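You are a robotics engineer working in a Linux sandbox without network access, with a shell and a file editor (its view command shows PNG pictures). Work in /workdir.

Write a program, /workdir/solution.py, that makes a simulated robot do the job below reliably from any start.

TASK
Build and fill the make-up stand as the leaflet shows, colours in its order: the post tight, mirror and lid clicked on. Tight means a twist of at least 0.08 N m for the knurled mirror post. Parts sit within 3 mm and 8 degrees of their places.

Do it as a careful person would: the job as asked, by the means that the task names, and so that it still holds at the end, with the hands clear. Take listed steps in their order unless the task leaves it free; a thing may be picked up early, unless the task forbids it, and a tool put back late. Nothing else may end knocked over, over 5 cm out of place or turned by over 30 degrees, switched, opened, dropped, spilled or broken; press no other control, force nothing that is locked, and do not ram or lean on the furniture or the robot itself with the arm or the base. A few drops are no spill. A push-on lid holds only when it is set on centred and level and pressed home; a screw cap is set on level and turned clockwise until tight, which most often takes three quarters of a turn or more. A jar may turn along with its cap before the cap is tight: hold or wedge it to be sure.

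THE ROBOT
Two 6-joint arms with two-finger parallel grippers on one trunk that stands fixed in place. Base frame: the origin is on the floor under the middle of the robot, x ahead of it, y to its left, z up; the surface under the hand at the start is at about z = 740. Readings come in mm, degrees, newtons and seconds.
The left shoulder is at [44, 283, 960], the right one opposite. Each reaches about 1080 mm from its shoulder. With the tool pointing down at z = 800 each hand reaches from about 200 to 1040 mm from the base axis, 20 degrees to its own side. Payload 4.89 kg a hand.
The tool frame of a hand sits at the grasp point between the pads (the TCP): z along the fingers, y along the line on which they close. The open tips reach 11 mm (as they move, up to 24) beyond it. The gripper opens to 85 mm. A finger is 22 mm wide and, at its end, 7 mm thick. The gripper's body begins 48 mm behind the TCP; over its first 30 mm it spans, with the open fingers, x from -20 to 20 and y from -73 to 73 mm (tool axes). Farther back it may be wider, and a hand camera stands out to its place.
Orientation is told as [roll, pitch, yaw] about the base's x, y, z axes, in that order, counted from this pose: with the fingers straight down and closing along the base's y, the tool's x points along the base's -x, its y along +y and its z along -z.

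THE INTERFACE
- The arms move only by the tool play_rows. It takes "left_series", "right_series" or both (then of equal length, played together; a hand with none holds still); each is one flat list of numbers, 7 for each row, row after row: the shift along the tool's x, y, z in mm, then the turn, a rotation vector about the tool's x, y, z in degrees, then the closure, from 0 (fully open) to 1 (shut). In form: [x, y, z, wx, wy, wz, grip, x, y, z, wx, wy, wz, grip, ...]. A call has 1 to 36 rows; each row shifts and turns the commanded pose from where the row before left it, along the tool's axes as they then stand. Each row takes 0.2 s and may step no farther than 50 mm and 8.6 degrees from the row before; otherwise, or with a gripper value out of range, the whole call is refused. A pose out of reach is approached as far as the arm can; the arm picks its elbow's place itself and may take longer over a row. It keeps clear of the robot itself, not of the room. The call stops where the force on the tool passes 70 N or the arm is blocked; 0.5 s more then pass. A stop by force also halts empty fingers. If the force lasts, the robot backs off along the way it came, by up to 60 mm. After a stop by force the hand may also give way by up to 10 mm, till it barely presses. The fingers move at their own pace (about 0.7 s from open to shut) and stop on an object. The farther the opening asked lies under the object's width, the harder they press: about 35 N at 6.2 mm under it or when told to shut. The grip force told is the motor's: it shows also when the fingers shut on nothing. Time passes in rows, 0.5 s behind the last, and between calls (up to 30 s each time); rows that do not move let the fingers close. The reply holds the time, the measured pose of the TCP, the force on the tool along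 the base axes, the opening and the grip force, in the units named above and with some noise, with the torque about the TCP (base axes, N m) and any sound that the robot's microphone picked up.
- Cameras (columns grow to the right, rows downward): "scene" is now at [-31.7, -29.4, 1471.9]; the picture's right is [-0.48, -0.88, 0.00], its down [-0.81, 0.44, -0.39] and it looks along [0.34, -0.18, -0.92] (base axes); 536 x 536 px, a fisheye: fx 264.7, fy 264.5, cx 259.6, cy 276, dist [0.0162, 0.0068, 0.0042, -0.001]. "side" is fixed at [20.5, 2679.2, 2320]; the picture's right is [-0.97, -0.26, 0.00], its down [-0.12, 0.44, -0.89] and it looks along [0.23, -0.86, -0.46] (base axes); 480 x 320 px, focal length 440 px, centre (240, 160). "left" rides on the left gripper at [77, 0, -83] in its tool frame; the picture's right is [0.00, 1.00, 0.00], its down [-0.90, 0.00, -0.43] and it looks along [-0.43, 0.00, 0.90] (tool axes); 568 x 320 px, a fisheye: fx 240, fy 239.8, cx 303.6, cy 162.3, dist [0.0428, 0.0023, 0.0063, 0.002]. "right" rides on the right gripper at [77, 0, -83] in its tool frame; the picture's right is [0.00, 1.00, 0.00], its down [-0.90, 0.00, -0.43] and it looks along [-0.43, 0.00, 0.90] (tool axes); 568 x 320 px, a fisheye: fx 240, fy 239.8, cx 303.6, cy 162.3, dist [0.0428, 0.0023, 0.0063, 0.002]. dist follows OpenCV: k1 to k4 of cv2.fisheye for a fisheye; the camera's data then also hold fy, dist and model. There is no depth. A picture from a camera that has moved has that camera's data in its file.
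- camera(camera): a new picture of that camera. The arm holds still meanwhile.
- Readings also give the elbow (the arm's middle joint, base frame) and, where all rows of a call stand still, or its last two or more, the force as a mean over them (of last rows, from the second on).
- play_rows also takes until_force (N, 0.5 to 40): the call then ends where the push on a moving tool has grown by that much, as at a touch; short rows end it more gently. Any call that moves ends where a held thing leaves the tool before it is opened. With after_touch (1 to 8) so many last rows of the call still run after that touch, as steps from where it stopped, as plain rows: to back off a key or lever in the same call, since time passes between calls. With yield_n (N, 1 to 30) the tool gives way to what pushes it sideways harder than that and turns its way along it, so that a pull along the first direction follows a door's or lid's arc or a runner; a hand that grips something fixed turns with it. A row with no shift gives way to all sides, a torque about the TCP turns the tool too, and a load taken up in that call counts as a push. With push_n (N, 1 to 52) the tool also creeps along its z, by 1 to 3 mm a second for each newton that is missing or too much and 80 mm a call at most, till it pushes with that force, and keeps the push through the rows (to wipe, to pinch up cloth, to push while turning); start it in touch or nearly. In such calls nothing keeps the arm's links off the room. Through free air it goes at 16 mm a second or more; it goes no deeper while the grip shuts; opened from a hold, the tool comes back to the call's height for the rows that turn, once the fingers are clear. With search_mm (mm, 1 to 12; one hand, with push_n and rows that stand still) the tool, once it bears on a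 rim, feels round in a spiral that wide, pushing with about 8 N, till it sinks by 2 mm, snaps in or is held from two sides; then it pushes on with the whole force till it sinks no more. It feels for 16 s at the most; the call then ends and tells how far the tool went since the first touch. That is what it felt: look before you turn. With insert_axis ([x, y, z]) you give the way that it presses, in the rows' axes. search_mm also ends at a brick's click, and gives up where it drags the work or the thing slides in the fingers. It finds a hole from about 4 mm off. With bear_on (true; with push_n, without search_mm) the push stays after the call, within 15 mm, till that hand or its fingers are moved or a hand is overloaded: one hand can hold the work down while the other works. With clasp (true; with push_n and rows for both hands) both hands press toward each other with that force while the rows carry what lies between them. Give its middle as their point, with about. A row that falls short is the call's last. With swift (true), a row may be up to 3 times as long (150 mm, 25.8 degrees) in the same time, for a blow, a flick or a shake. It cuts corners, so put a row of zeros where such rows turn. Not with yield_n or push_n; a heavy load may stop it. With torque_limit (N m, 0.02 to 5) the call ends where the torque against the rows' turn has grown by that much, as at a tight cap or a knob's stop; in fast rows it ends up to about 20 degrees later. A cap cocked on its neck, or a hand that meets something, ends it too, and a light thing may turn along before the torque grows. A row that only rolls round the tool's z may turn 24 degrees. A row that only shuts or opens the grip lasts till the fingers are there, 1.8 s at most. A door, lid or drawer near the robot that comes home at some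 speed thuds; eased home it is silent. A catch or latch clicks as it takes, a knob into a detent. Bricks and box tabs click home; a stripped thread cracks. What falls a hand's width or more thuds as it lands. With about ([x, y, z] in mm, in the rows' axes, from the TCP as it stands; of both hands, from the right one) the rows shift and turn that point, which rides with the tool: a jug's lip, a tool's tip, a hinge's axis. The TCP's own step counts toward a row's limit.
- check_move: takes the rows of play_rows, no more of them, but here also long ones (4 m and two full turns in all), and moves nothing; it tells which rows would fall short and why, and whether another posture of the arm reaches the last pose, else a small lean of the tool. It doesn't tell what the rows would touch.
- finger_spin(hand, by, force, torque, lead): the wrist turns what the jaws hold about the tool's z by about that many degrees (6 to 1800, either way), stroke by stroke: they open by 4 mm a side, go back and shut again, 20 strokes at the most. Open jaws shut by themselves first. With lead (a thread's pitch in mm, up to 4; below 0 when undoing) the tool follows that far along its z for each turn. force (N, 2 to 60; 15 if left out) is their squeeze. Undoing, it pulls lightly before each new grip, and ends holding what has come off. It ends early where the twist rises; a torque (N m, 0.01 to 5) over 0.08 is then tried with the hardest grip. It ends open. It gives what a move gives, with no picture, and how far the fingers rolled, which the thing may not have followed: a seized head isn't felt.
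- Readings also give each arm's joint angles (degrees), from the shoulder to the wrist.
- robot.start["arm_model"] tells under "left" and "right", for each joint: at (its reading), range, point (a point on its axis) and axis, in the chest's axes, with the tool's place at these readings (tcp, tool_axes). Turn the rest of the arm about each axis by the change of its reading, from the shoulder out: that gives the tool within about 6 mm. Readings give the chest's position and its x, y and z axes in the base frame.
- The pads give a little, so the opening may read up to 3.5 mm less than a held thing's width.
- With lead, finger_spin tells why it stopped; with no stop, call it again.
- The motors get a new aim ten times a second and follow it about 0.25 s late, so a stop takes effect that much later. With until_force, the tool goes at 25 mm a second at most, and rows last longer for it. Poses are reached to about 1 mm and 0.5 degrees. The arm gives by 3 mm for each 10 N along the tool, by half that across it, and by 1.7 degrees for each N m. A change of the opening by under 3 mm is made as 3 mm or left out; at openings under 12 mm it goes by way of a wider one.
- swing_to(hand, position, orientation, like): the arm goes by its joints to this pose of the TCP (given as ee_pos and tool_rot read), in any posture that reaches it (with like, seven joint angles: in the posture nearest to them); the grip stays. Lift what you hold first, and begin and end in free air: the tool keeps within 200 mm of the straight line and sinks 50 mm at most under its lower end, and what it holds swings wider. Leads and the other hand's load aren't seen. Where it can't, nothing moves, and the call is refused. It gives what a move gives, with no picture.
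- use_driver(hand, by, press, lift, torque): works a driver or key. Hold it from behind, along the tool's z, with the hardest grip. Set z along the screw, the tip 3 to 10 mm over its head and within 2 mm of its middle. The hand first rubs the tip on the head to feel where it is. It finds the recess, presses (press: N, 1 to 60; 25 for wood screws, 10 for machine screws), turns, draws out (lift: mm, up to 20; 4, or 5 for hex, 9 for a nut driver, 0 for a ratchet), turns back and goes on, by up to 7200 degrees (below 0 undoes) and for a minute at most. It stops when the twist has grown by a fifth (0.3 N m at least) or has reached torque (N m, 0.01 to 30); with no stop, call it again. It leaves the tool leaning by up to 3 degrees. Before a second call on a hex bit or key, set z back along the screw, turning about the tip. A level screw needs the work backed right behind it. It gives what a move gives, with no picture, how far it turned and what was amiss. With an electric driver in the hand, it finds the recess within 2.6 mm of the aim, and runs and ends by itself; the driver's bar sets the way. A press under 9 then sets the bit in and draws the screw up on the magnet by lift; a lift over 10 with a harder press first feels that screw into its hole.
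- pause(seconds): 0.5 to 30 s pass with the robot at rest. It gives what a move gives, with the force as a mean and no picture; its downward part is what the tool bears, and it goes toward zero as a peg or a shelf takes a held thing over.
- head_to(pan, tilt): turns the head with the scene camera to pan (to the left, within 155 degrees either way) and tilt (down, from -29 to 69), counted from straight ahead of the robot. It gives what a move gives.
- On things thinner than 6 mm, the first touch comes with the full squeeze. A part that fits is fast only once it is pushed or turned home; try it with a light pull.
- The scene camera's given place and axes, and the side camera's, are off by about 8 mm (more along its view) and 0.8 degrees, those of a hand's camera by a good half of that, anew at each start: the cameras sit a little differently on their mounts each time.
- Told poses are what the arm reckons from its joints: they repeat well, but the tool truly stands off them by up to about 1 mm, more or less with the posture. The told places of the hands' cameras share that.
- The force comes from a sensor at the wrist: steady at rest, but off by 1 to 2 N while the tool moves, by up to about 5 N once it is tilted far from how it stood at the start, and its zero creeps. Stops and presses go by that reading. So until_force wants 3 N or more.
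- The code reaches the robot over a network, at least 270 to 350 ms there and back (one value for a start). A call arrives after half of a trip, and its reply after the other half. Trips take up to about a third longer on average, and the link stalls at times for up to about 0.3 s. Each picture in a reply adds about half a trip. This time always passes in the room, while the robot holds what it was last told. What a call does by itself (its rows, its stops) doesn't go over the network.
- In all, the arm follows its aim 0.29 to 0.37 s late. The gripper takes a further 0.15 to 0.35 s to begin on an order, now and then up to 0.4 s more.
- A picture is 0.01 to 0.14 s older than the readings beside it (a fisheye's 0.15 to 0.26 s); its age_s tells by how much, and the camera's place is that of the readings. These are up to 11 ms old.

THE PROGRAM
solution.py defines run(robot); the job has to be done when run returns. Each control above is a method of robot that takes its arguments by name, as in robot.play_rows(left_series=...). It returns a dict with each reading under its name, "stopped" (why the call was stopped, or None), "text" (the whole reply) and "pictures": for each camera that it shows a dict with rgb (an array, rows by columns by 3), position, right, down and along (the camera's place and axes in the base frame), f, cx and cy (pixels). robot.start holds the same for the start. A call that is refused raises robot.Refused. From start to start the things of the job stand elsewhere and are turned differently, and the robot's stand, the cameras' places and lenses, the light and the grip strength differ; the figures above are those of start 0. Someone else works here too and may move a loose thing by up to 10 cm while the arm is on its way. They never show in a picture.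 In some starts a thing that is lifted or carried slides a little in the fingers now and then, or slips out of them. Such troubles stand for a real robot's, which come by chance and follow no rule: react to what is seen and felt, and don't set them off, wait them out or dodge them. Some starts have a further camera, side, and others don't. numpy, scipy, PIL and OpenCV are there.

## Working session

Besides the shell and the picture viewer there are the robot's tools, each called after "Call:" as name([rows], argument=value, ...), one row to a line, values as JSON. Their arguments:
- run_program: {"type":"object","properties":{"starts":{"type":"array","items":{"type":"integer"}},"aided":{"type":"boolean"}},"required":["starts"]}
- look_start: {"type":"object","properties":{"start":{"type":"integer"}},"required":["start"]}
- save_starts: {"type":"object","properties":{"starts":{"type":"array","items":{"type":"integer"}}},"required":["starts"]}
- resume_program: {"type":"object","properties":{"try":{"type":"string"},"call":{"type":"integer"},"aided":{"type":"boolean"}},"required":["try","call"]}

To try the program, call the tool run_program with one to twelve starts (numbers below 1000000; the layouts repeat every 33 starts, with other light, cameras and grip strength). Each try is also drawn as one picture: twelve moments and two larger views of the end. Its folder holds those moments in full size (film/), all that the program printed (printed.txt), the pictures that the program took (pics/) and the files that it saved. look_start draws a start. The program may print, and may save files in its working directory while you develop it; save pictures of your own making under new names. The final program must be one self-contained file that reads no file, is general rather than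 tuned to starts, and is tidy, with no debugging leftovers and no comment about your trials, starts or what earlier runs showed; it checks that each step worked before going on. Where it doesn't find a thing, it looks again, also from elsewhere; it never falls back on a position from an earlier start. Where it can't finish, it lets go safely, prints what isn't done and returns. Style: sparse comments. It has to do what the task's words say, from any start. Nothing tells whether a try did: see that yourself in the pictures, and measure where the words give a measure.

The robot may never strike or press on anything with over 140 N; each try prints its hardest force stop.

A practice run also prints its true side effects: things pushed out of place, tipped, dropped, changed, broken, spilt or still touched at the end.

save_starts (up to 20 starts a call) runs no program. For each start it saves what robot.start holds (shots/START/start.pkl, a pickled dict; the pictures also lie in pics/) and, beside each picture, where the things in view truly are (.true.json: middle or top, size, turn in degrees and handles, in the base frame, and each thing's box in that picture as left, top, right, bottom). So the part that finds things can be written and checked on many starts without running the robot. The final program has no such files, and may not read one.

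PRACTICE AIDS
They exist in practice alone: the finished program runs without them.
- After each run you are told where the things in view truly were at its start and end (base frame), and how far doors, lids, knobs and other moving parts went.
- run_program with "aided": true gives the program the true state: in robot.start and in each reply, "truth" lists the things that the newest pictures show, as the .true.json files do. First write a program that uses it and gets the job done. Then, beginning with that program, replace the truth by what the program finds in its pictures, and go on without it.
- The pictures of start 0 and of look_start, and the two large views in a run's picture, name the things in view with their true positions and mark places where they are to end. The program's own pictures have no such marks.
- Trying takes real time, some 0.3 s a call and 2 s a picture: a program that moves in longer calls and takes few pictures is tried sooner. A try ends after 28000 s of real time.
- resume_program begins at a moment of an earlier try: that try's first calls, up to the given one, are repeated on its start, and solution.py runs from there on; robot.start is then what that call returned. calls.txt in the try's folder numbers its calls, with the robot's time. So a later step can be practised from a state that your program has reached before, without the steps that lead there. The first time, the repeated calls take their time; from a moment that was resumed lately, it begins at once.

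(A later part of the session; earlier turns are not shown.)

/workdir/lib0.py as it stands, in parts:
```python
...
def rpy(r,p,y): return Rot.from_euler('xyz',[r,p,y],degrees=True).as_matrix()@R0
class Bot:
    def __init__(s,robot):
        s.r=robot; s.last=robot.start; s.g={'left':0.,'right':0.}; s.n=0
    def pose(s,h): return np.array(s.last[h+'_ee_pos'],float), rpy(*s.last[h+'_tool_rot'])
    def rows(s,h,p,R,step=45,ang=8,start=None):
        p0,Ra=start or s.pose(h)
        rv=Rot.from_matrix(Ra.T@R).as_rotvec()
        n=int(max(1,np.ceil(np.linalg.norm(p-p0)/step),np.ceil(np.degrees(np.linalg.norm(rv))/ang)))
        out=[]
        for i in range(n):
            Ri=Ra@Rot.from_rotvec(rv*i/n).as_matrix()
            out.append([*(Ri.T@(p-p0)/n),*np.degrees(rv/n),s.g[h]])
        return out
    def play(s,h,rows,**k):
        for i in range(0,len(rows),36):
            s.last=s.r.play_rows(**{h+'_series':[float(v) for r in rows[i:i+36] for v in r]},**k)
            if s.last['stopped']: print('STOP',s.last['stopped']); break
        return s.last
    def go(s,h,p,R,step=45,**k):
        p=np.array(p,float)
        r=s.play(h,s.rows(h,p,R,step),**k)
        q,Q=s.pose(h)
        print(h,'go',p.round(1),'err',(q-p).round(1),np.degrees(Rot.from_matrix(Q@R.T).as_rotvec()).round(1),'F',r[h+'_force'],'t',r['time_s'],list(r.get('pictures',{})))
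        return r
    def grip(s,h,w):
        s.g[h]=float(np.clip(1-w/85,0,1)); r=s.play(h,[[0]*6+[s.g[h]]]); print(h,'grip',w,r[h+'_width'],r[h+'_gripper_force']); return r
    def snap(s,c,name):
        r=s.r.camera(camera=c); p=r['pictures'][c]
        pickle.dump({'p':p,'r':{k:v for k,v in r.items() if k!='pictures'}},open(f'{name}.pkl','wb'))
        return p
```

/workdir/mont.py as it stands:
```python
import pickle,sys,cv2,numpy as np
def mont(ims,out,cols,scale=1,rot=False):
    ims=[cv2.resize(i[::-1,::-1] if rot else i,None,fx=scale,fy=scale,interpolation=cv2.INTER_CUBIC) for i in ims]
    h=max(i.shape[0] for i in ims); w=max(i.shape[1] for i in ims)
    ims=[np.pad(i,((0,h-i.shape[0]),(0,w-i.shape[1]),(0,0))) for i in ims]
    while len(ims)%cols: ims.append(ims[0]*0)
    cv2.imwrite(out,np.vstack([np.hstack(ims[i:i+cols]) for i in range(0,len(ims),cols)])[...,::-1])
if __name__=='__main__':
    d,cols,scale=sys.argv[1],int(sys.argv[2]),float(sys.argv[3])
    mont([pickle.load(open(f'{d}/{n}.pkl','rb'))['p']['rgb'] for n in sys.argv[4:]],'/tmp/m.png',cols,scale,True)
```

View /tmp/m.png

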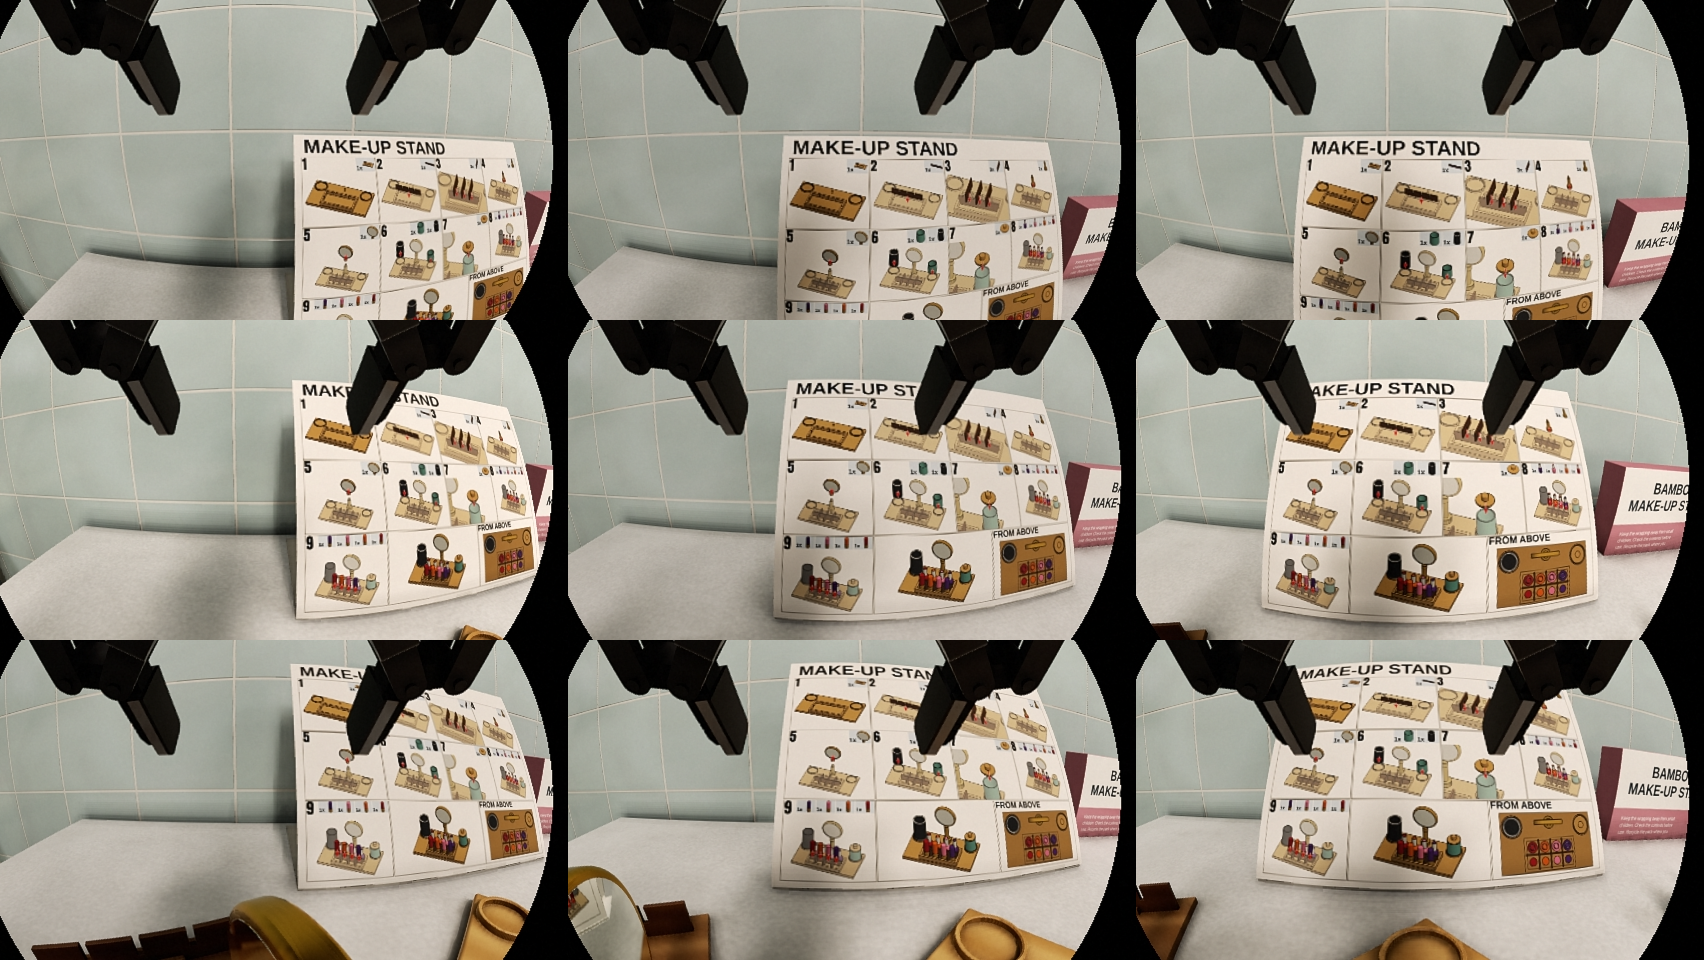

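```bash
cd /workdir; python3 mont.py runs/003_start0 2 1.6 rack0 rack1 rack2 post0; python3 -c "
import pickle,cv2
im=pickle.load(open('runs/003_start0/leaf6.pkl','rb'))['p']['rgb'][::-1,::-1]
cv2.imwrite('/tmp/l.png',cv2.resize(im[50:310,110:480],None,fx=4.5,fy=4.5,interpolation=cv2.INTER_CUBIC)[...,::-1])"
```

```text
(no output)
```

View /tmp/m.png

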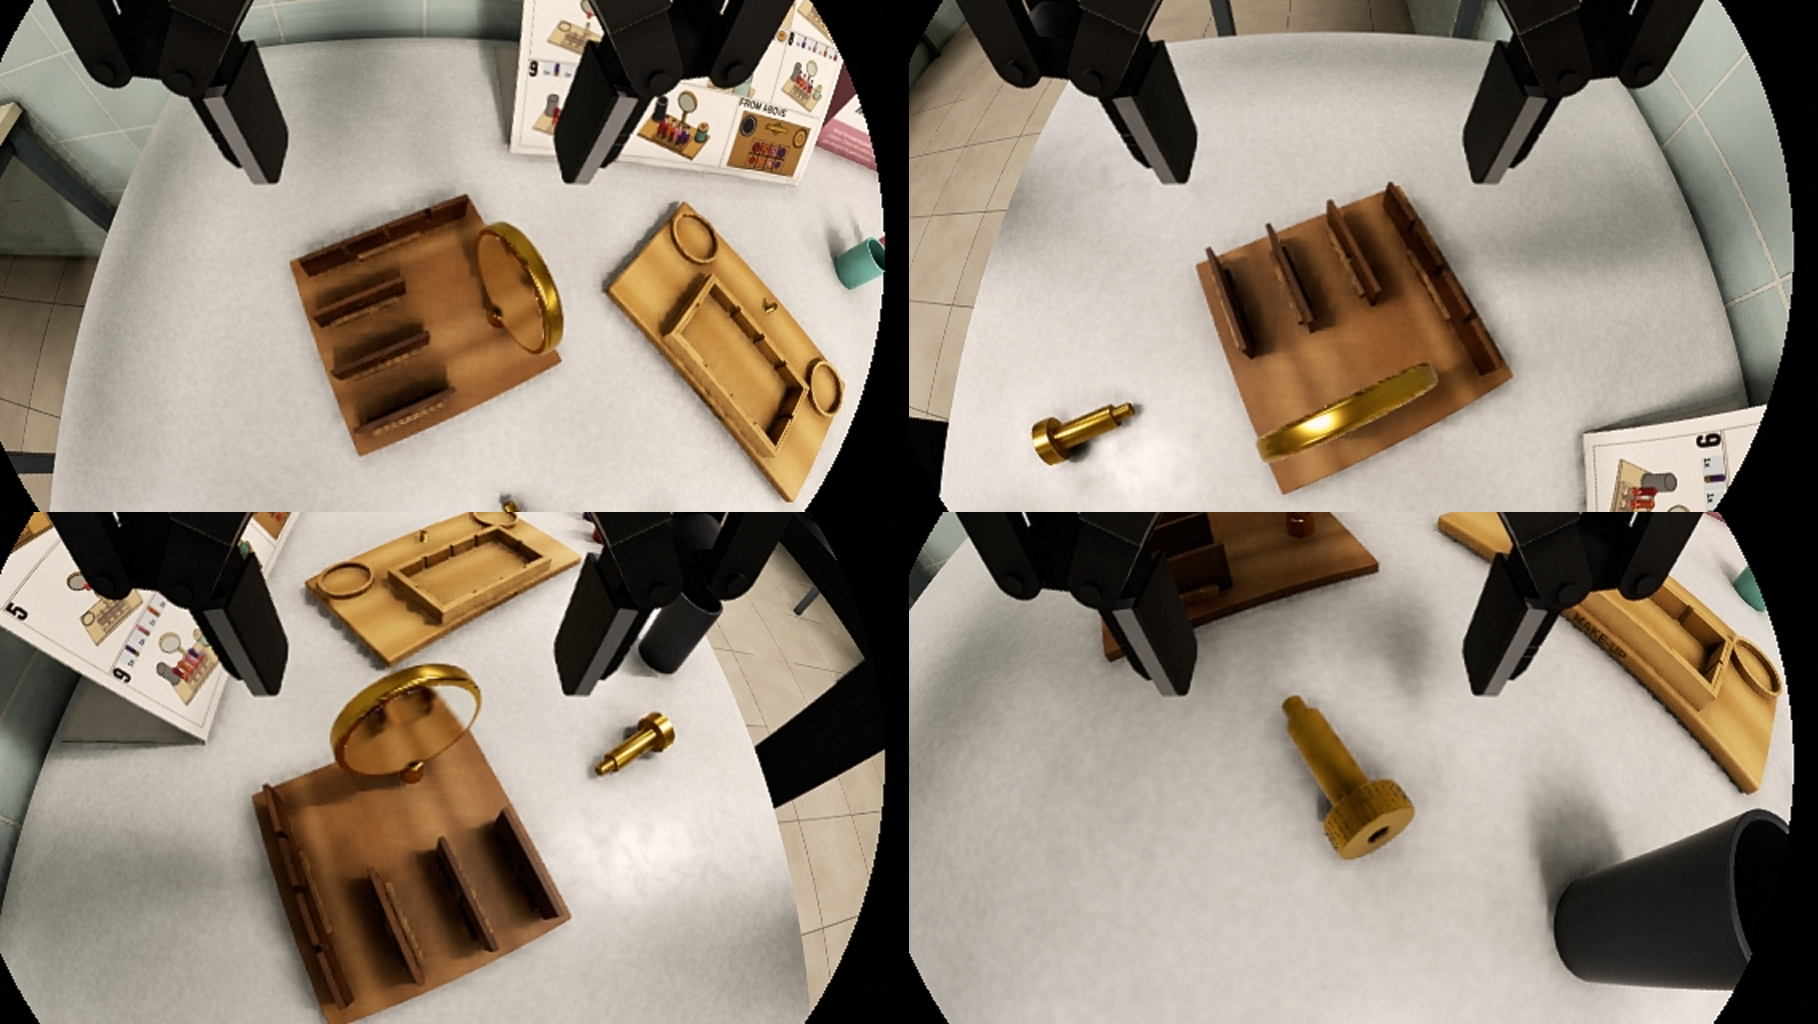

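View /tmp/l.png

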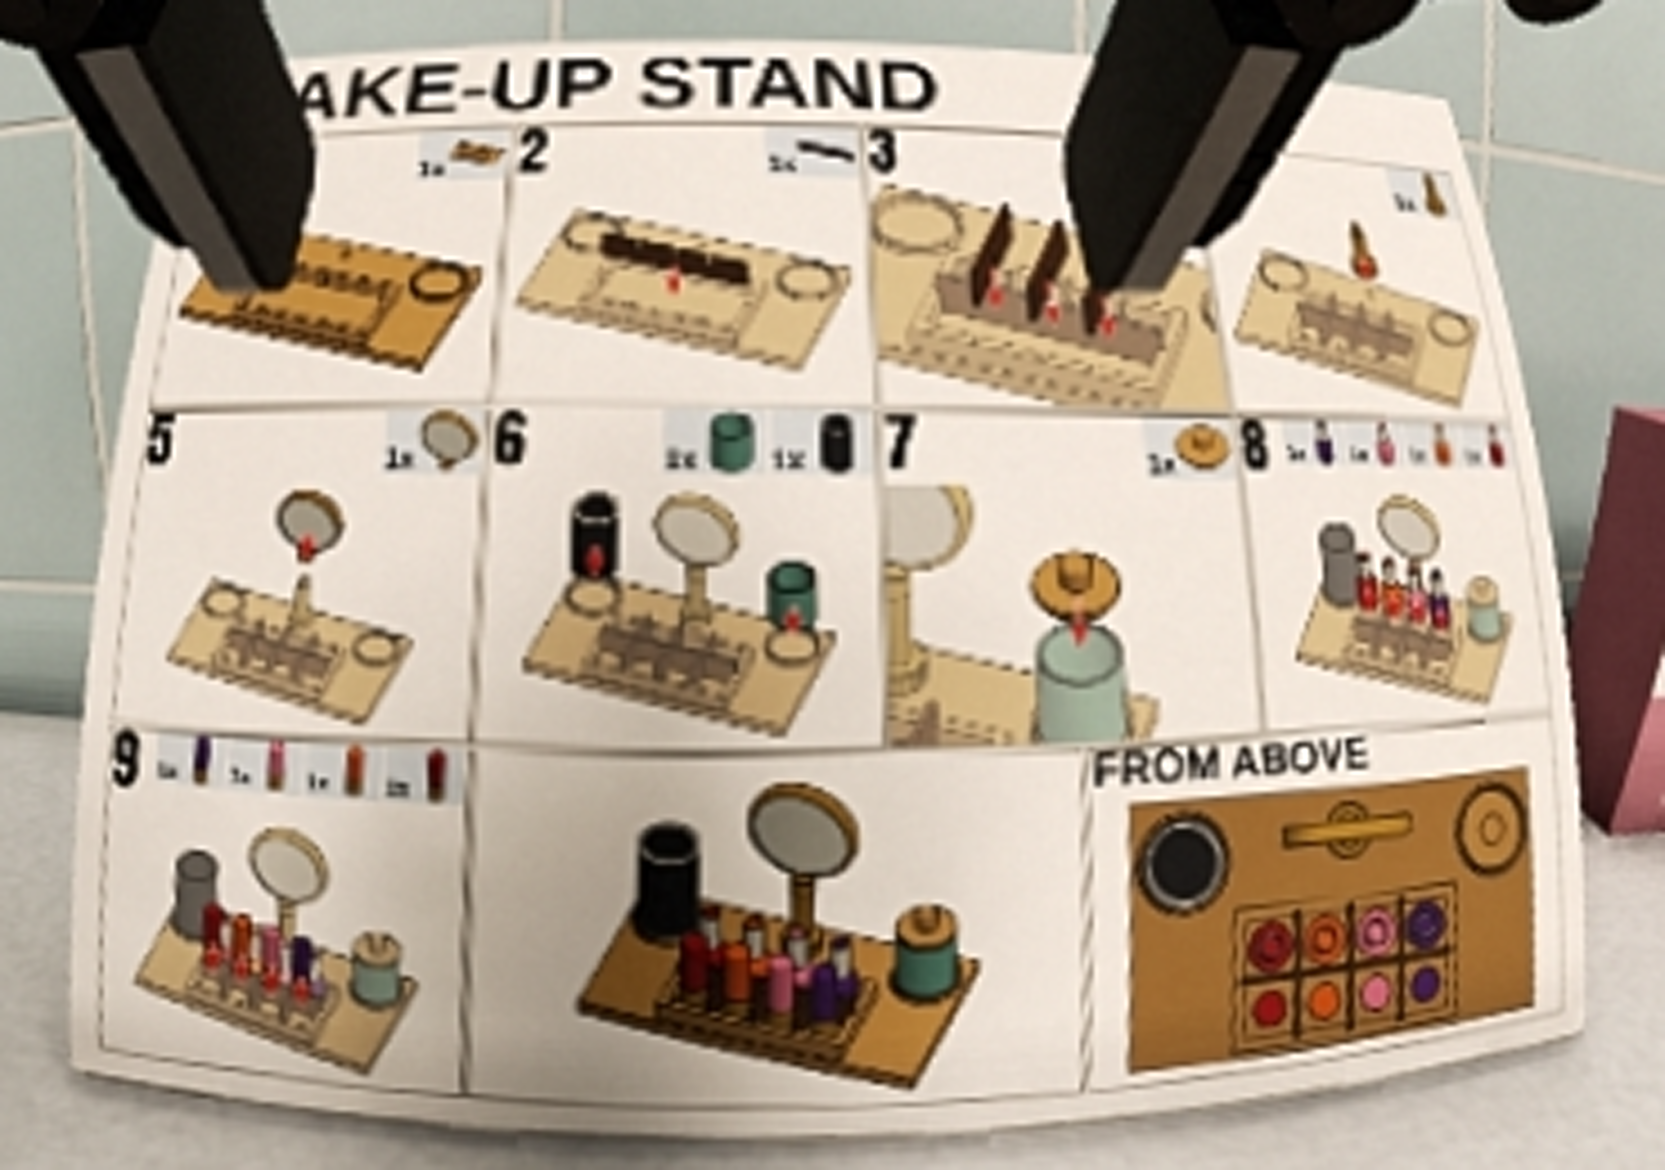

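```bash
cd /workdir; cat > kin.py <<'E'
import numpy as np, pickle, json, glob
from scipy.spatial.transform import Rotation as Rot
def truth(s):
    T={}
    for f in glob.glob(f'shots/{s}/pics/*.true.json'):
        for t in json.load(open(f))['things']: T[(t['name'],tuple(t['centre']))]=t
    return [t for k,t in sorted(T.items())]
def start(s): return pickle.load(open(f'shots/{s}/start.pkl','rb'))
E
python3 - <<'E'
from kin import *
np.set_printoptions(precision=1,suppress=True)
for h in ('left','right'):
  for s in (0,19):
    m=start(s)['arm_model'][h]
    q=np.radians(m['at']); P=np.array(m['point']); A=np.array(m['axis']); tcp=np.array(m['tcp']); T=np.array(m['tool_axes']).T
    for j in range(7):
        if j==2: continue
        R=Rot.from_rotvec(-q[j]*A[j]).as_matrix()
        P[j+1:]=(P[j+1:]-P[j])@R.T+P[j]; A[j+1:]=A[j+1:]@R.T; tcp=R@(tcp-P[j])+P[j]; T=R@T
    print(h,P.tolist().__repr__()[:0],P.round(1).tolist(),A.round(2).tolist(),tcp,T.round(2).tolist())
for s in range(33):
    T=truth(s); g=lambda n:[t for t in T if t['name']==n][0]
    def d(p): return round(min(np.hypot(p[0]-60,p[1]-420),np.hypot(p[0]-60,p[1]+420)))
    b=g('bamboo stand base'); c=np.array(b['centre'][:2]); a=np.radians(b['yaw']); u=np.array([np.cos(a),np.sin(a)]); v=np.array([-u[1],u[0]])
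    dl=lambda p:round(np.hypot(p[0]-60,p[1]-420)); dr=lambda p:round(np.hypot(p[0]-60,p[1]+420))
    L=g('long divider')
    far=max((d(t['centre']),t['name']) for t in T if 'divider' not in t['name'] and 'base' not in t['name'])
    print(s,'base',c,b['yaw'],'stud L/R',dl(c+50*v),dr(c+50*v),'frame',dl(c-25*v),dr(c-25*v),'cup',dl(c+45*v-110*u),'pot',dr(c+45*v+110*u),'long',dl(L['centre']),L['yaw'],'far',far,'post',g('knurled mirror post')['centre'][:2])
E
```

```text
left  [[60.0, 420.0, 0.0], [60.0, 282.0, 0.0], [60.0, 282.0, 0.0], [59.9, 413.0, 425.0], [59.9, 413.0, 817.1], [59.8, 286.1, 817.1], [159.8, 186.1, 817.1]] [[0.0, 0.0, -1.0], [-0.0, 1.0, 0.0], [0.0, 0.0, 0.0], [-0.0, 1.0, -0.0], [0.0, -1.0, -0.0], [1.0, 0.0, 0.0], [-0.0, 1.0, -0.0]] [159.8  44.  817.1] [[-1.0, 0.0, 0.0], [-0.0, -0.0, -1.0], [-0.0, -1.0, 0.0]]
left  [[60.0, 420.0, 0.0], [60.0, 282.0, 0.0], [60.0, 282.0, 0.0], [60.0, 413.0, 425.0], [60.0, 413.0, 816.9], [60.0, 286.0, 816.9], [160.0, 186.1, 817.0]] [[0.0, 0.0, -1.0], [0.0, 1.0, 0.0], [0.0, 0.0, 0.0], [0.0, 1.0, -0.0], [-0.0, -1.0, 0.0], [1.0, -0.0, -0.0], [0.0, 1.0, 0.0]] [159.9  44.  816.9] [[-1.0, 0.0, -0.0], [0.0, 0.0, -1.0], [-0.0, -1.0, -0.0]]
right  [[60.0, -420.0, 0.0], [60.1, -282.0, 0.0], [60.1, -282.0, 0.0], [60.0, -413.0, 425.0], [60.0, -413.0, 817.1], [60.0, -286.0, 817.1], [160.0, -185.9, 817.0]] [[0.0, 0.0, 1.0], [0.0, 1.0, 0.0], [0.0, 0.0, 0.0], [0.0, 1.0, -0.0], [-0.0, -1.0, 0.0], [-1.0, 0.0, 0.0], [0.0, 1.0, 0.0]] [160.  -43.9 817. ] [[-1.0, 0.0, 0.0], [0.0, -0.0, 1.0], [0.0, 1.0, 0.0]]
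right  [[60.0, -420.0, 0.0], [60.0, -282.0, 0.0], [60.0, -282.0, 0.0], [60.0, -413.0, 425.0], [60.1, -413.0, 817.0], [60.1, -286.0, 817.0], [160.1, -186.0, 817.0]] [[0.0, 0.0, 1.0], [0.0, 1.0, 0.0], [0.0, 0.0, 0.0], [0.0, 1.0, -0.0], [-0.0, -1.0, 0.0], [-1.0, 0.0, 0.0], [-0.0, 1.0, 0.0]] [160.1 -44.  817. ] [[-1.0, 0.0, -0.0], [-0.0, -0.0, 1.0], [0.0, 1.0, 0.0]]
0 base [867. -53.] -141.0 stud L/R 982 900 frame 912 881 cup 1020 pot 795 long 922 -66.0 far (907, 'pink lipstick') post [732.0, 172.0]
1 base [872.  82.] 11.0 stud L/R 853 973 frame 894 946 cup 763 pot 1073 long 911 -83.0 far (1030, 'teal cotton pot') post [650.0, 215.0]
2 base [836. -47.] 79.0 stud L/R 859 821 frame 929 881 cup 909 pot 898 long 943 -101.0 far (1014, 'teal cotton pot') post [655.0, 167.0]
3 base [813. 169.] -178.0 stud L/R 813 927 frame 785 971 cup 913 pot 841 long 944 -76.0 far (1010, 'teal cotton pot') post [612.0, 84.0]
4 base [809. -67.] -169.0 stud L/R 929 817 frame 876 835 cup 1005 pot 711 long 891 -70.0 far (951, 'orange nail polish') post [686.0, 97.0]
5 base [762. 194.] -3.0 stud L/R 726 968 frame 744 915 cup 620 pot 1044 long 903 -105.0 far (957, 'purple nail polish') post [702.0, 5.0]
6 base [917.  49.] -19.0 stud L/R 931 1014 frame 936 959 cup 822 pot 1085 long 911 -94.0 far (995, 'purple lipstick') post [736.0, 216.0]
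7 base [939. -90.] -104.0 stud L/R 1064 980 frame 992 918 cup 1036 pot 921 long 893 -72.0 far (876, 'red nail polish') post [604.0, -180.0]
8 base [852.  97.] 37.0 stud L/R 813 944 frame 877 948 cup 764 pot 1054 long 830 -94.0 far (989, 'knurled mirror post') post [1046.0, 343.0]
9 base [807.  50.] -93.0 stud L/R 880 924 frame 811 862 cup 840 pot 864 long 818 -79.0 far (1038, 'purple nail polish') post [984.0, 118.0]
10 base [813. -48.] -91.0 stud L/R 930 885 frame 865 818 cup 877 pot 838 long 931 -101.0 far (1003, 'purple lipstick') post [650.0, 81.0]
11 base [788. -34.] -91.0 stud L/R 901 868 frame 837 802 cup 848 pot 819 long 756 -91.0 far (960, 'pink nail polish') post [766.0, 364.0]
12 base [784.  40.] -87.0 stud L/R 861 902 frame 796 836 cup 809 pot 851 long 856 -90.0 far (972, 'pink lipstick') post [803.0, 472.0]
13 base [889. -16.] -40.0 stud L/R 949 968 frame 932 899 cup 841 pot 1011 long 958 -103.0 far (806, 'purple nail polish') post [709.0, 237.0]
14 base [ 737. -147.] 50.0 stud L/R 833 708 frame 908 742 cup 845 pot 811 long 827 -94.0 far (925, 'knurled mirror post') post [918.0, 75.0]
15 base [ 788. -106.] -85.0 stud L/R 937 840 frame 879 769 cup 868 pot 810 long 875 -65.0 far (945, 'purple nail polish') post [623.0, 90.0]
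16 base [ 773. -109.] -95.0 stud L/R 931 822 frame 867 756 cup 876 pot 774 long 943 -103.0 far (922, 'red nail polish') post [709.0, 80.0]
17 base [859. 135.] -91.0 stud L/R 896 1014 frame 825 953 cup 864 pot 952 long 896 -90.0 far (1019, 'orange nail polish') post [865.0, 563.0]
18 base [834.  75.] 83.0 stud L/R 800 881 frame 871 938 cup 845 pot 961 long 891 -99.0 far (847, 'purple lipstick') post [621.0, 215.0]
19 base [841. -19.] 20.0 stud L/R 859 886 frame 915 875 cup 792 pot 993 long 896 -93.0 far (906, 'orange nail polish') post [624.0, 203.0]
20 base [744. 124.] -95.0 stud L/R 793 911 frame 722 856 cup 763 pot 838 long 812 -71.0 far (913, 'teal cotton pot') post [587.0, 373.0]
21 base [ 770. -175.] -175.0 stud L/R 962 741 frame 909 758 cup 1037 pot 634 long 833 -88.0 far (961, 'red nail polish') post [851.0, 3.0]
22 base [820.  99.] -89.0 stud L/R 871 962 frame 802 900 cup 830 pot 905 long 819 -97.0 far (860, 'teal cotton pot') post [676.0, 219.0]
23 base [907. -98.] -60.0 stud L/R 1018 956 frame 981 881 cup 922 pot 973 long 863 -75.0 far (912, 'purple nail polish') post [698.0, -16.0]
24 base [793.  45.] -87.0 stud L/R 867 912 frame 802 846 cup 816 pot 861 long 755 -93.0 far (968, 'teal cotton pot') post [637.0, -42.0]
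25 base [ 853. -114.] 4.0 stud L/R 926 866 frame 972 843 cup 842 pot 968 long 877 -69.0 far (936, 'purple nail polish') post [830.0, 57.0]
26 base [830.  46.] 87.0 stud L/R 810 859 frame 879 921 cup 866 pot 932 long 842 -111.0 far (1000, 'pink lipstick') post [682.0, 31.0]
27 base [877.  21.] -178.0 stud L/R 934 907 frame 898 940 cup 1028 pot 810 long 857 -85.0 far (944, 'purple nail polish') post [666.0, -152.0]
28 base [886. -48.] -69.0 stud L/R 982 956 frame 934 881 cup 899 pot 951 long 880 -72.0 far (837, 'red nail polish') post [683.0, 215.0]
29 base [879. 106.] 163.0 stud L/R 882 936 frame 876 993 cup 991 pot 870 long 827 -100.0 far (908, 'orange nail polish') post [668.0, 445.0]
30 base [869.  29.] 150.0 stud L/R 896 883 frame 901 947 cup 1006 pot 833 long 845 -92.0 far (925, 'knurled mirror post') post [964.0, 224.0]
31 base [744.  66.] 7.0 stud L/R 743 864 frame 785 827 cup 654 pot 957 long 854 -87.0 far (979, 'red nail polish') post [671.0, 260.0]
32 base [773.  61.] 167.0 stud L/R 812 824 frame 793 879 cup 916 pot 754 long 875 -112.0 far (925, 'teal cotton pot') post [638.0, -110.0]
```

```bash
cd /workdir; cat >> lib0.py <<'E'
LIM=np.array([[-170,170],[-95,112],[2,164],[-66,273],[-170,170],[-175,175]],float)
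def ik(h,p,R):
    s=1 if h=='left' else -1
    W=np.asarray(p,float)-242*R[:,2]-[60,420*s,960]
    d=np.hypot(W[0],W[1]); phi=np.arctan2(W[1],W[0])+s*np.arcsin(134/d)
    c,n=np.cos(phi),np.sin(phi); Z=np.array([[c,n,0],[-n,c,0],[0,0,1]])
    M=Z@R@np.array([[-1,0,0],[0,0,-s],[0,-s,0]])
    b=s*np.arccos(np.clip(M[1,1],-1,1)); a=np.arctan2(s*M[0,1],s*M[2,1]); q7=np.arctan2(s*M[1,0],-s*M[1,2])
    w=Z@W; x=w[0]-100*np.cos(a); z=w[2]+100*np.sin(a); L=np.hypot(x,z)
    ce=(L*L-425**2-392**2)/(2*425*392); e=np.arccos(np.clip(ce,-1,1))
    q2=np.arctan2(x,z)-np.arctan2(392*np.sin(e),425+392*np.cos(e))
    return np.degrees([-s*phi,q2,e,q2+e-a,s*b,q7]),817-L
def look(target,dist,az,el):
    """tool pose whose camera looks at target from azimuth az (deg, direction of view), el below horizontal"""
    R=rpy(0,-(90-25.5-el),az)
    al=R@np.array([-0.43,0,0.903]); cam=np.array(target,float)-dist*al
    return cam-R@np.array([77,0,-83.]),R
E
python3 - <<'E'
from lib0 import *
from kin import *
np.set_printoptions(precision=1,suppress=True)
d=start(0)
for h in ('left','right'): print(ik(h,d[h+'_ee_pos'],rpy(*d[h+'_tool_rot'])),d[h+'_joint angles'])
for n in ('leaf3','leaf9','rack1','rack2','base0'):
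    r=pickle.load(open(f'runs/003_start0/{n}.pkl','rb')); p=r['p']; r=r['r']; h='left'
    R=rpy(*r[h+'_tool_rot'])
    print(ik(h,r[h+'_ee_pos'],R),r[h+'_joint angles'], R.T@(p['position']-r[h+'_ee_pos']), (R.T@p['along']*1000),(R.T@p['right']*1000))
for t in truth(20): print(t['name'],t['centre'],t['yaw'])
for s in range(33):
    L=[t for t in truth(s) if t['name']=='long divider'][0]
    a=np.radians(L['yaw']); u=np.array([np.cos(a),np.sin(a),0]); out=[]
    for off in (0,35):
      for tilt in (0,15,30,45):
        best=-99
        for sg in (1,-1):
          for so in (1,-1):
            R=rpy(0,sg*tilt,L['yaw']); best=max(best,ik('left',np.array(L['centre'])+[0,0,15]+so*off*u,R)[1])
        out.append(round(best))
    if out[0]<25: print(s,L['centre'],L['yaw'],out)
E
```

```text
(array([ 6.5, 10.4, 86.3, 96.7, 90. ,  6.5]), np.float64(220.57368425335403)) [6.5, 10.3, 0.0, 86.4, 96.8, 90.0, 6.5]
(array([  4.2,  18.4,  88.7, 107.1,  90. ,   4.3]), np.float64(232.17968570595554)) [4.2, 18.5, 0.0, 88.7, 107.2, 90.0, 4.3]Traceback (most recent call last):
  File "<stdin>", line 8, in <module>
KeyError: 'left_tool_rot'
```

```bash
cd /workdir; python3 - <<'E'
from lib0 import *
from kin import *
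np.set_printoptions(precision=1,suppress=True)
r=pickle.load(open(f'runs/003_start0/leaf3.pkl','rb')); print({k:v for k,v in r['r'].items() if k not in('truth','left')}.keys(), r['r']['text'])
for t in truth(20): print(t['name'],t['centre'],t['yaw'])
for s in range(33):
    L=[t for t in truth(s) if t['name']=='long divider'][0]
    a=np.radians(L['yaw']); u=np.array([np.cos(a),np.sin(a),0]); out=[]
    for off in (0,35):
      for tilt in (0,15,30,45):
        best=-99
        for sg in (1,-1):
          for so in (1,-1):
            R=rpy(0,sg*tilt,L['yaw']); best=max(best,ik('left',np.array(L['centre'])+[0,0,15]+so*off*u,R)[1])
        out.append(round(best))
    if out[0]<25: print(s,L['centre'],L['yaw'],out)
E
```

```text
dict_keys(['stopped', 'text', 'taken']) taken
bamboo stand base [744.0, 124.0, 755.0] -95.0
black brush cup [602.0, 205.0, 783.0] -1.0
knurled mirror post [587.0, 373.0, 751.0] 163.0
long divider [872.0, 430.0, 763.0] -71.0
orange lipstick [603.0, 148.0, 776.0] -104.0
orange nail polish [668.0, -277.0, 776.0] -82.0
pink lipstick [763.0, -225.0, 776.0] -148.0
pink nail polish [861.0, -314.0, 776.0] -93.0
purple lipstick [871.0, 10.0, 776.0] -80.0
purple nail polish [613.0, 58.0, 776.0] 46.0
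red lipstick [628.0, -223.0, 776.0] -157.0
red nail polish [881.0, -44.0, 776.0] 130.0
short divider [733.0, 425.0, 763.0] -71.0
short divider [774.0, 439.0, 763.0] -71.0
short divider [816.0, 453.0, 763.0] -71.0
teal cotton pot [938.0, 169.0, 768.0] 6.0
0 [971.0, 280.0, 763.0] -66.0 [3, 36, 64, 83, 21, 53, 79, 97]
1 [970.0, 368.0, 763.0] -83.0 [13, 23, 28, 29, 19, 26, 29, 29]
2 [984.0, 230.0, 763.0] -101.0 [-19, -20, -25, -34, -19, -19, -22, -28]
3 [1003.0, 386.0, 763.0] -76.0 [-19, -3, 9, 16, -10, 4, 13, 18]
5 [962.0, 385.0, 763.0] -105.0 [22, 35, 42, 44, 29, 39, 45, 45]
6 [967.0, 333.0, 763.0] -94.0 [14, 13, 9, 0, 14, 14, 12, 6]
10 [965.0, 202.0, 763.0] -101.0 [-6, -6, -9, -16, -5, -5, -6, -11]
13 [1000.0, 236.0, 763.0] -103.0 [-34, -33, -35, -41, -33, -32, -33, -37]
16 [968.0, 165.0, 763.0] -103.0 [-19, -18, -20, -28, -18, -18, -18, -23]
```

```bash
cd /workdir; python3 - <<'E'
s=open('lib0.py').read()
s=s.replace("""        pickle.dump({'p':p,'r':{k:v for k,v in r.items() if k!='pictures'}}""","""        pickle.dump({'p':p,'r':{k:v for k,v in s.last.items() if k!='pictures'}}""")
s=s.replace("""class Bot:""","""class Bot:
    def safe(s,h,p,R,zs=980):
        p=np.array(p,float); p0,Ra=s.pose(h)
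        q,m=ik(h,p,R)
        if m<3 or (q<LIM[:,0]).any() or (q>LIM[:,1]).any(): print('unreach',p,q,m); return False
        rows=[]; st=(p0,Ra)
        def yaw(R): return np.degrees(np.arctan2(-R[0,1],R[1,1]))
        way=[(np.array([*p0[:2],max(zs,p0[2])]),Ra)]
        if abs(yaw(R)-yaw(Ra))>150: way.append((np.array([*(p0[:2]+p[:2])/2,zs]),rpy(0,0,(yaw(R)+yaw(Ra))/2)))
        way+=[(np.array([*p[:2],max(zs,p[2])]),R),(p,R)]
        for w in way: rows+=s.rows(h,*w,start=st); st=w
        s.play(h,rows); s.go(h,p,R); return True""")
open('lib0.py','w').write(s)
E
cat lib0.py > solution.py; cat >> solution.py <<'E'
def run(robot):
    b=Bot(robot)
    b.go('right',[600,-450,1100],rpy(0,0,0))
    b.go('left',[700,200,950],rpy(0,0,0))
    def show(r): print(r['time_s'],r['left_ee_pos'],r['left_tool_rot'],r['left_force'],r['left_width'])
    for i in range(3): show(robot.pause(seconds=0.5))
    for i in range(3): show(robot.play_rows(left_series=[0,0,0,0,0,0,0]))
    for i in range(3):
        show(robot.play_rows(left_series=[0,40,0,0,0,0,0]*3)); show(robot.play_rows(left_series=[0,-40,0,0,0,0,0]*3))
    for i in range(3): show(robot.pause(seconds=0.5))
    for i in range(4): show(robot.play_rows(left_series=[0.3,0,0,0,0,0,0]))
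    b.last=robot.pause(seconds=0.5)
    b.snap('left','f85')
    for w in (70,55,40,30,20,10,0):
        b.grip('left',w); b.last=robot.pause(seconds=0.5); b.snap('left',f'f{w}')
    b.grip('left',85)
    def shot(name,t,dist,az,el,zs=900):
        p,R=look(t,dist,az,el)
        if b.safe('left',p,R,zs):
            b.last=robot.pause(seconds=0.5); b.snap('left',name)
    i=0
    for az,el,dist in ((0,90,200),(0,65,170),(0,45,200),(90,90,200),(90,60,180),(150,80,200),(-90,90,200),(-90,60,180),(-150,80,200),(-45,70,260),(45,70,260)):
        shot(f'base{i}',[744,124,760],dist,az,el); i+=1
    for t,az,el,dist in (([790,120,760],0,90,135),([790,230,755],0,85,140),([780,10,755],0,85,140),([720,190,765],0,90,135),([720,60,765],0,90,135),([720,124,765],90,90,135),([720,124,765],-90,90,135)):
        shot(f'base{i}',t,dist,az,el,870); i+=1
    i=0
    for az,el,dist in ((0,90,260),(19,60,240),(19,35,260),(109,90,250),(109,60,250),(109,35,280),(-71,90,230),(-71,55,230),(-71,30,250),(150,80,260),(-140,80,260)):
        shot(f'rack{i}',[810,400,775],dist,az,el,960); i+=1
    for t,az,el,dist in (([774,439,765],19,85,160),([774,439,765],-71,70,150),([774,439,765],-71,45,170),([733,425,765],19,40,170)):
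        shot(f'rack{i}',t,dist,az,el,960); i+=1
    i=0
    for az,el,dist in ((0,90,160),(73,90,160),(73,60,160),(-107,60,160),(-17,50,170)):
        shot(f'post{i}',[587,373,752],dist,az,el,900); i+=1
    b.safe('left',[600,400,1050],rpy(0,0,0))
    def shot(name,t,dist,az,el,zs=900):
        p,R=look(t,dist,az,el)
        if b.safe('right',p,R,zs):
            b.last=robot.pause(seconds=0.5); b.snap('right',name)
    i=0
    for az,el,dist in ((0,90,230),(0,60,220),(0,40,220),(90,60,220),(-90,60,220),(60,35,230)):
        shot(f'lid{i}',[680,-190,760],dist,az,el,920); i+=1
E
```

```text
(no output)
```

Call:
run_program(starts=[20])

```text
start 20: the program ran to its end; ended at 356 s after 212 calls; force stops 0; side effects: none; picture: runs/004_start20/film.png
truly, at the start (base frame, mm): bamboo stand base middle [744.0, 124.0, 755.0], turned -95.0 degrees; long divider middle [872.0, 430.0, 763.0], turned -71.0 degrees; short divider middle [816.0, 453.0, 763.0], turned -71.0 degrees; short divider middle [774.0, 439.0, 763.0], turned -71.0 degrees; short divider middle [733.0, 425.0, 763.0], turned -71.0 degrees; black brush cup middle [602.0, 205.0, 783.0], turned -1.0 degrees; teal cotton pot middle [938.0, 169.0, 768.0], turned 6.0 degrees; red lipstick middle [628.0, -223.0, 776.0], turned -157.0 degrees; red nail polish middle [881.0, -44.0, 776.0], turned 130.0 degrees; orange lipstick middle [603.0, 148.0, 776.0], turned -104.0 degrees; orange nail polish middle [668.0, -277.0, 776.0], turned -82.0 degrees; pink lipstick middle [763.0, -225.0, 776.0], turned -148.0 degrees; pink nail polish middle [861.0, -314.0, 776.0], turned -93.0 degrees; purple lipstick middle [871.0, 10.0, 776.0], turned -80.0 degrees; purple nail polish middle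 [613.0, 58.0, 776.0], turned 46.0 degrees; knurled mirror post middle [587.0, 373.0, 751.0], turned 163.0 degrees
truly, at the end (base frame, mm): bamboo stand base middle [781.0, 77.0, 755.0], turned -94.0 degrees; long divider middle [872.0, 430.0, 763.0], turned -71.0 degrees; short divider middle [816.0, 453.0, 763.0], turned -71.0 degrees; short divider middle [774.0, 439.0, 763.0], turned -71.0 degrees; short divider middle [733.0, 425.0, 763.0], turned -71.0 degrees; black brush cup middle [602.0, 205.0, 783.0], turned -1.0 degrees; teal cotton pot middle [938.0, 169.0, 768.0], turned 6.0 degrees; red lipstick middle [628.0, -223.0, 776.0], turned -157.0 degrees; red nail polish middle [881.0, -44.0, 776.0], turned 130.0 degrees; orange lipstick middle [603.0, 148.0, 776.0], turned -104.0 degrees; orange nail polish middle [668.0, -277.0, 776.0], turned -82.0 degrees; pink lipstick middle [763.0, -225.0, 776.0], turned -148.0 degrees; pink nail polish middle [861.0, -314.0, 776.0], turned -93.0 degrees; purple lipstick middle [871.0, 10.0, 776.0], turned -80.0 degrees; purple nail polish middle [613.0, 58.0, 776.0], turned 46.0 degrees; knurled mirror post middle [587.0, 373.0, 751.0], turned 163.0 degrees
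o [775.4 388.1 906.3] err [ 0.5 -0.1  0.2] [0.2 0.1 0.1] F [0.5, 0.0, 0.0] t 172.7 []
left go [710.7 365.8 890. ] err [ 0.   0.2 -0.2] [-0.2  0.   0. ] F [-0.3, -0.5, 0.5] t 178.3 []
left go [799.  432.1 917. ] err [ 0.4 -0.1 -0.3] [-0.1  0.1  0.1] F [0.5, -0.2, -0.1] t 185.4 []
left go [823.5 360.7 914.9] err [ 0.4 -0.3 -0.8] [ 0.2  0.3 -0.3] F [1.2, 0.0, 0.1] t 190.8 []
left go [849.5 285.2 901.5] err [ 0.1 -0.2 -0.5] [ 0.   0.2 -0.3] F [1.1, -0.2, 0.2] t 196.4 []
left go [821.  367.9 897. ] err [-0.  -0.4 -0.8] [-0.3 -0.1 -0.1] F [0.8, 0.2, -0.1] t 205.9 []
left go [796.3 439.9 894.4] err [-0.3  0.5 -0.3] [-0.2 -0.1  0.3] F [0.4, 0.0, 0.7] t 211.7 []
left go [775.5 500.2 875.4] err [0.2 0.1 0.5] [ 0.   0.  -0.1] F [-0.3, -0.3, 0.5] t 217.2 []
left go [803.9 403.5 930.6] err [-0.3 -0.   0.3] [ 0.3 -0.1 -0.3] F [0.5, -0.5, -0.1] t 227.6 []
left go [804.6 395.5 930.6] err [-0.2  0.4  0. ] [-0.2 -0.   0.1] F [0.2, -0.4, -0.1] t 240.6 []
left go [801.6 448.5 819.7] err [-0.   0.5  0.2] [-0.  -0.4 -0. ] F [0.9, 0.7, -0.2] t 250.0 []
left go [779.7 422.5 816. ] err [ 0.8 -0.2 -0.8] [-0.2 -0.1  0.2] F [1.0, 0.4, -0.1] t 257.9 []
left go [767.5 457.8 832.8] err [-0.2  0.3 -0.3] [-0.2 -0.1 -0.3] F [0.2, -0.3, 0.5] t 264.1 []
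left go [708.7 416.6 830.8] err [0.1 0.7 0.1] [-0.1 -0.1  0.3] F [0.0, -0.8, 0.6] t 271.6 []
left go [620.9 373.  804. ] err [ 0.4  0.7 -0.3] [0.1 0.2 0.2] F [1.4, -0.6, -0.5] t 278.0 []
left go [596.9 405.4 804. ] err [-0.4 -0.2 -0.1] [ 0.1 -0.1  0.2] F [0.6, -0.4, 0.4] t 285.1 []
left go [588.  376.2 813.9] err [ 0.3 -0.2  0.1] [ 0.2 -0.1 -0. ] F [0.7, -0.8, 0.0] t 290.9 []
left go [586.  369.8 813.9] err [0.4 0.1 0.1] [-0.1  0.   0.1] F [1.0, -0.2, -0.4] t 300.5 []
left go [573.7 377.1 821.2] err [ 0.1  0.4 -0.9] [ 0.1 -0.2  0.1] F [0.4, -0.5, 0.4] t 307.8 []
left go [ 600.  400. 1050.] err [ 0.2 -0.3 -0.3] [ 0.1  0.1 -0. ] F [0.7, -0.5, -0.5] t 313.4 []
right go [ 713.9 -190.   882. ] err [ 0.2 -0.5  0. ] [ 0.  -0.1  0. ] F [0.1, -0.6, -0.1] t 317.5 []
right go [ 653.4 -190.   873.9] err [-0.5 -0.2  0.2] [ 0.2 -0.   0. ] F [-0.4, 0.1, 1.3] t 322.9 []
right go [ 616.  -190.   857.9] err [ 0.6  0.5 -0. ] [-0.2 -0.1 -0.1] F [-0.7, 1.1, 0.1] t 328.2 []
right go [ 680.  -216.6  873.9] err [-0.1  0.4 -0.2] [0.2 0.1 0.2] F [0.1, 0.4, -0.5] t 335.4 []
right go [ 680.  -163.4  873.9] err [ 0.   0.5 -0.3] [-0.3  0.1 -0.1] F [-0.9, -0.5, 0.2] t 344.9 []
right go [ 639.8 -259.7  857.7] err [ 0.   0.3 -0.1] [0.2 0.2 0. ] F [-0.7, 1.1, 0.9] t 353.7 []
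```

```bash
cd /workdir; head -36 runs/004_start20/printed.txt | cut -c1-120; grep -E "STOP|unreach" runs/004_start20/printed.txt; python3 mont.py runs/004_start20 3 1 base{0..11}
```

```text
right go [ 600. -450. 1100.] err [ 0.1 -0.1 -0.5] [ 0.2 -0.  -0.1] F [0.1, 0.2, 0.4] t 2.4 []
left go [700. 200. 950.] err [-0.1 -0.1 -1.1] [ 0.1  0.1 -0.1] F [0.6, -0.3, -0.2] t 4.6 []
5.9 [699.8, 200.2, 949.3] [0.0, 0.0, -0.1] [0.3, -0.3, 0.3] 85.2
7.2 [699.8, 200.2, 949.3] [0.0, 0.0, -0.1] [0.3, -0.6, 0.1] 85.2
8.6 [699.8, 200.2, 949.3] [0.0, 0.0, -0.1] [0.5, -0.5, -0.2] 85.2
9.7 [699.8, 200.2, 949.3] [0.0, 0.0, -0.1] [0.5, -0.4, -0.1] 85.2
10.9 [699.8, 200.2, 949.3] [0.0, 0.0, -0.1] [0.1, -0.5, 0.1] 85.2
12.0 [699.8, 200.2, 949.3] [0.0, 0.0, -0.1] [0.1, -0.4, -0.2] 85.2
13.6 [699.6, 320.6, 949.2] [-0.2, 0.0, -0.1] [0.2, -0.9, -0.6] 85.2
15.3 [699.9, 200.2, 949.7] [0.1, 0.0, -0.1] [0.8, 0.3, -0.6] 85.2
16.9 [699.5, 320.6, 949.1] [-0.2, 0.0, -0.1] [0.0, -0.8, -0.3] 85.2
19.4 [700.1, 201.1, 949.8] [0.0, 0.0, -0.1] [-0.3, -0.5, -0.5] 85.2
21.9 [700.2, 320.2, 950.2] [0.0, 0.0, -0.1] [0.1, -0.5, -0.2] 85.2
24.3 [700.5, 201.1, 949.1] [0.0, 0.0, -0.1] [0.2, -0.1, -0.3] 85.2
25.6 [700.5, 201.1, 949.1] [0.0, 0.0, -0.1] [0.2, -0.2, -0.4] 85.2
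27.0 [700.5, 201.1, 949.1] [0.0, 0.0, -0.1] [0.3, -0.3, -0.4] 85.2
28.3 [700.5, 201.1, 949.1] [0.0, 0.0, -0.1] [0.2, 0.0, -0.5] 85.2
29.4 [699.6, 200.8, 949.4] [0.0, 0.0, -0.1] [0.7, 0.2, -0.3] 85.2
30.6 [699.6, 200.8, 949.5] [0.0, 0.0, -0.1] [0.4, 0.1, -0.5] 85.2
31.8 [699.6, 200.8, 949.5] [0.0, 0.0, -0.1] [0.5, 0.1, -0.4] 85.2
33.0 [699.6, 200.8, 949.5] [0.0, 0.0, -0.1] [0.2, 0.4, -0.5] 85.2
left grip 70 70.4 0.0
left grip 55 55.3 0.1
left grip 40 40.5 0.1
left grip 30 30.4 0.1
left grip 20 20.4 0.1
left grip 10 10.4 0.0
left grip 0 0.0 28.6
left grip 85 84.8 0.0
left go [777.9 124.  852. ] err [ 0.  -0.4  0. ] [0.3 0.1 0.4] F [1.6, -0.3, -0.4] t 65.1 []
left go [748.5 124.  830.5] err [ 0.8 -0.1  0.7] [ 0.1  0.1 -0. ] F [0.1, -0.5, 0.2] t 70.7 []
left go [702.9 124.  849. ] err [0.4 0.1 0.1] [ 0.  -0.1  0. ] F [-0.2, -0.5, 0.3] t 76.0 []
left go [744.  157.9 852. ] err [-0.4 -0.1 -0.5] [ 0.2 -0.1  0.1] F [1.0, -0.3, -0.5] t 83.4 []
left go [744.  117.4 839.3] err [-0.3  0.5  0.2] [ 0.  -0.2  0.3] F [0.1, -0.5, 0.0] t 88.9 []
left go [728.9 132.7 856.5] err [-0.3 -0.7 -0.7] [-0.  -0.2 -0.1] F [0.3, -0.5, 0.1] t 95.1 []
left go [744.   90.1 852. ] err [-0.5 -0.2  0.2] [-0.   0.  -0.1] F [0.0, 0.0, -0.8] t 106.0 []
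unreach [823.85302536 120.         786.9568952 ] [10.675937   83.87228035  0.         58.75888227 85.42558171  9.65654792] -5.741611833400043
unreach [810.94209727  10.         789.78682245] [17.85634748 83.78942785  0.         64.20010495 83.83542755 16.79113531] -14.824456105299987
unreach [843.93300638 400.         926.97618063] [-7.38571505 73.84763248  0.         48.53263193 93.17245465 -6.67307093] -3.155575434038724Traceback (most recent call last):
  File "/workdir/mont.py", line 10, in <module>
    mont([pickle.load(open(f'{d}/{n}.pkl','rb'))['p']['rgb'] for n in sys.argv[4:]],'/tmp/m.png',cols,scale,True)
                      ~~~~^^^^^^^^^^^^^^^^^^^^^
FileNotFoundError: [Errno 2] No such file or directory: 'runs/004_start20/base11.pkl'
```

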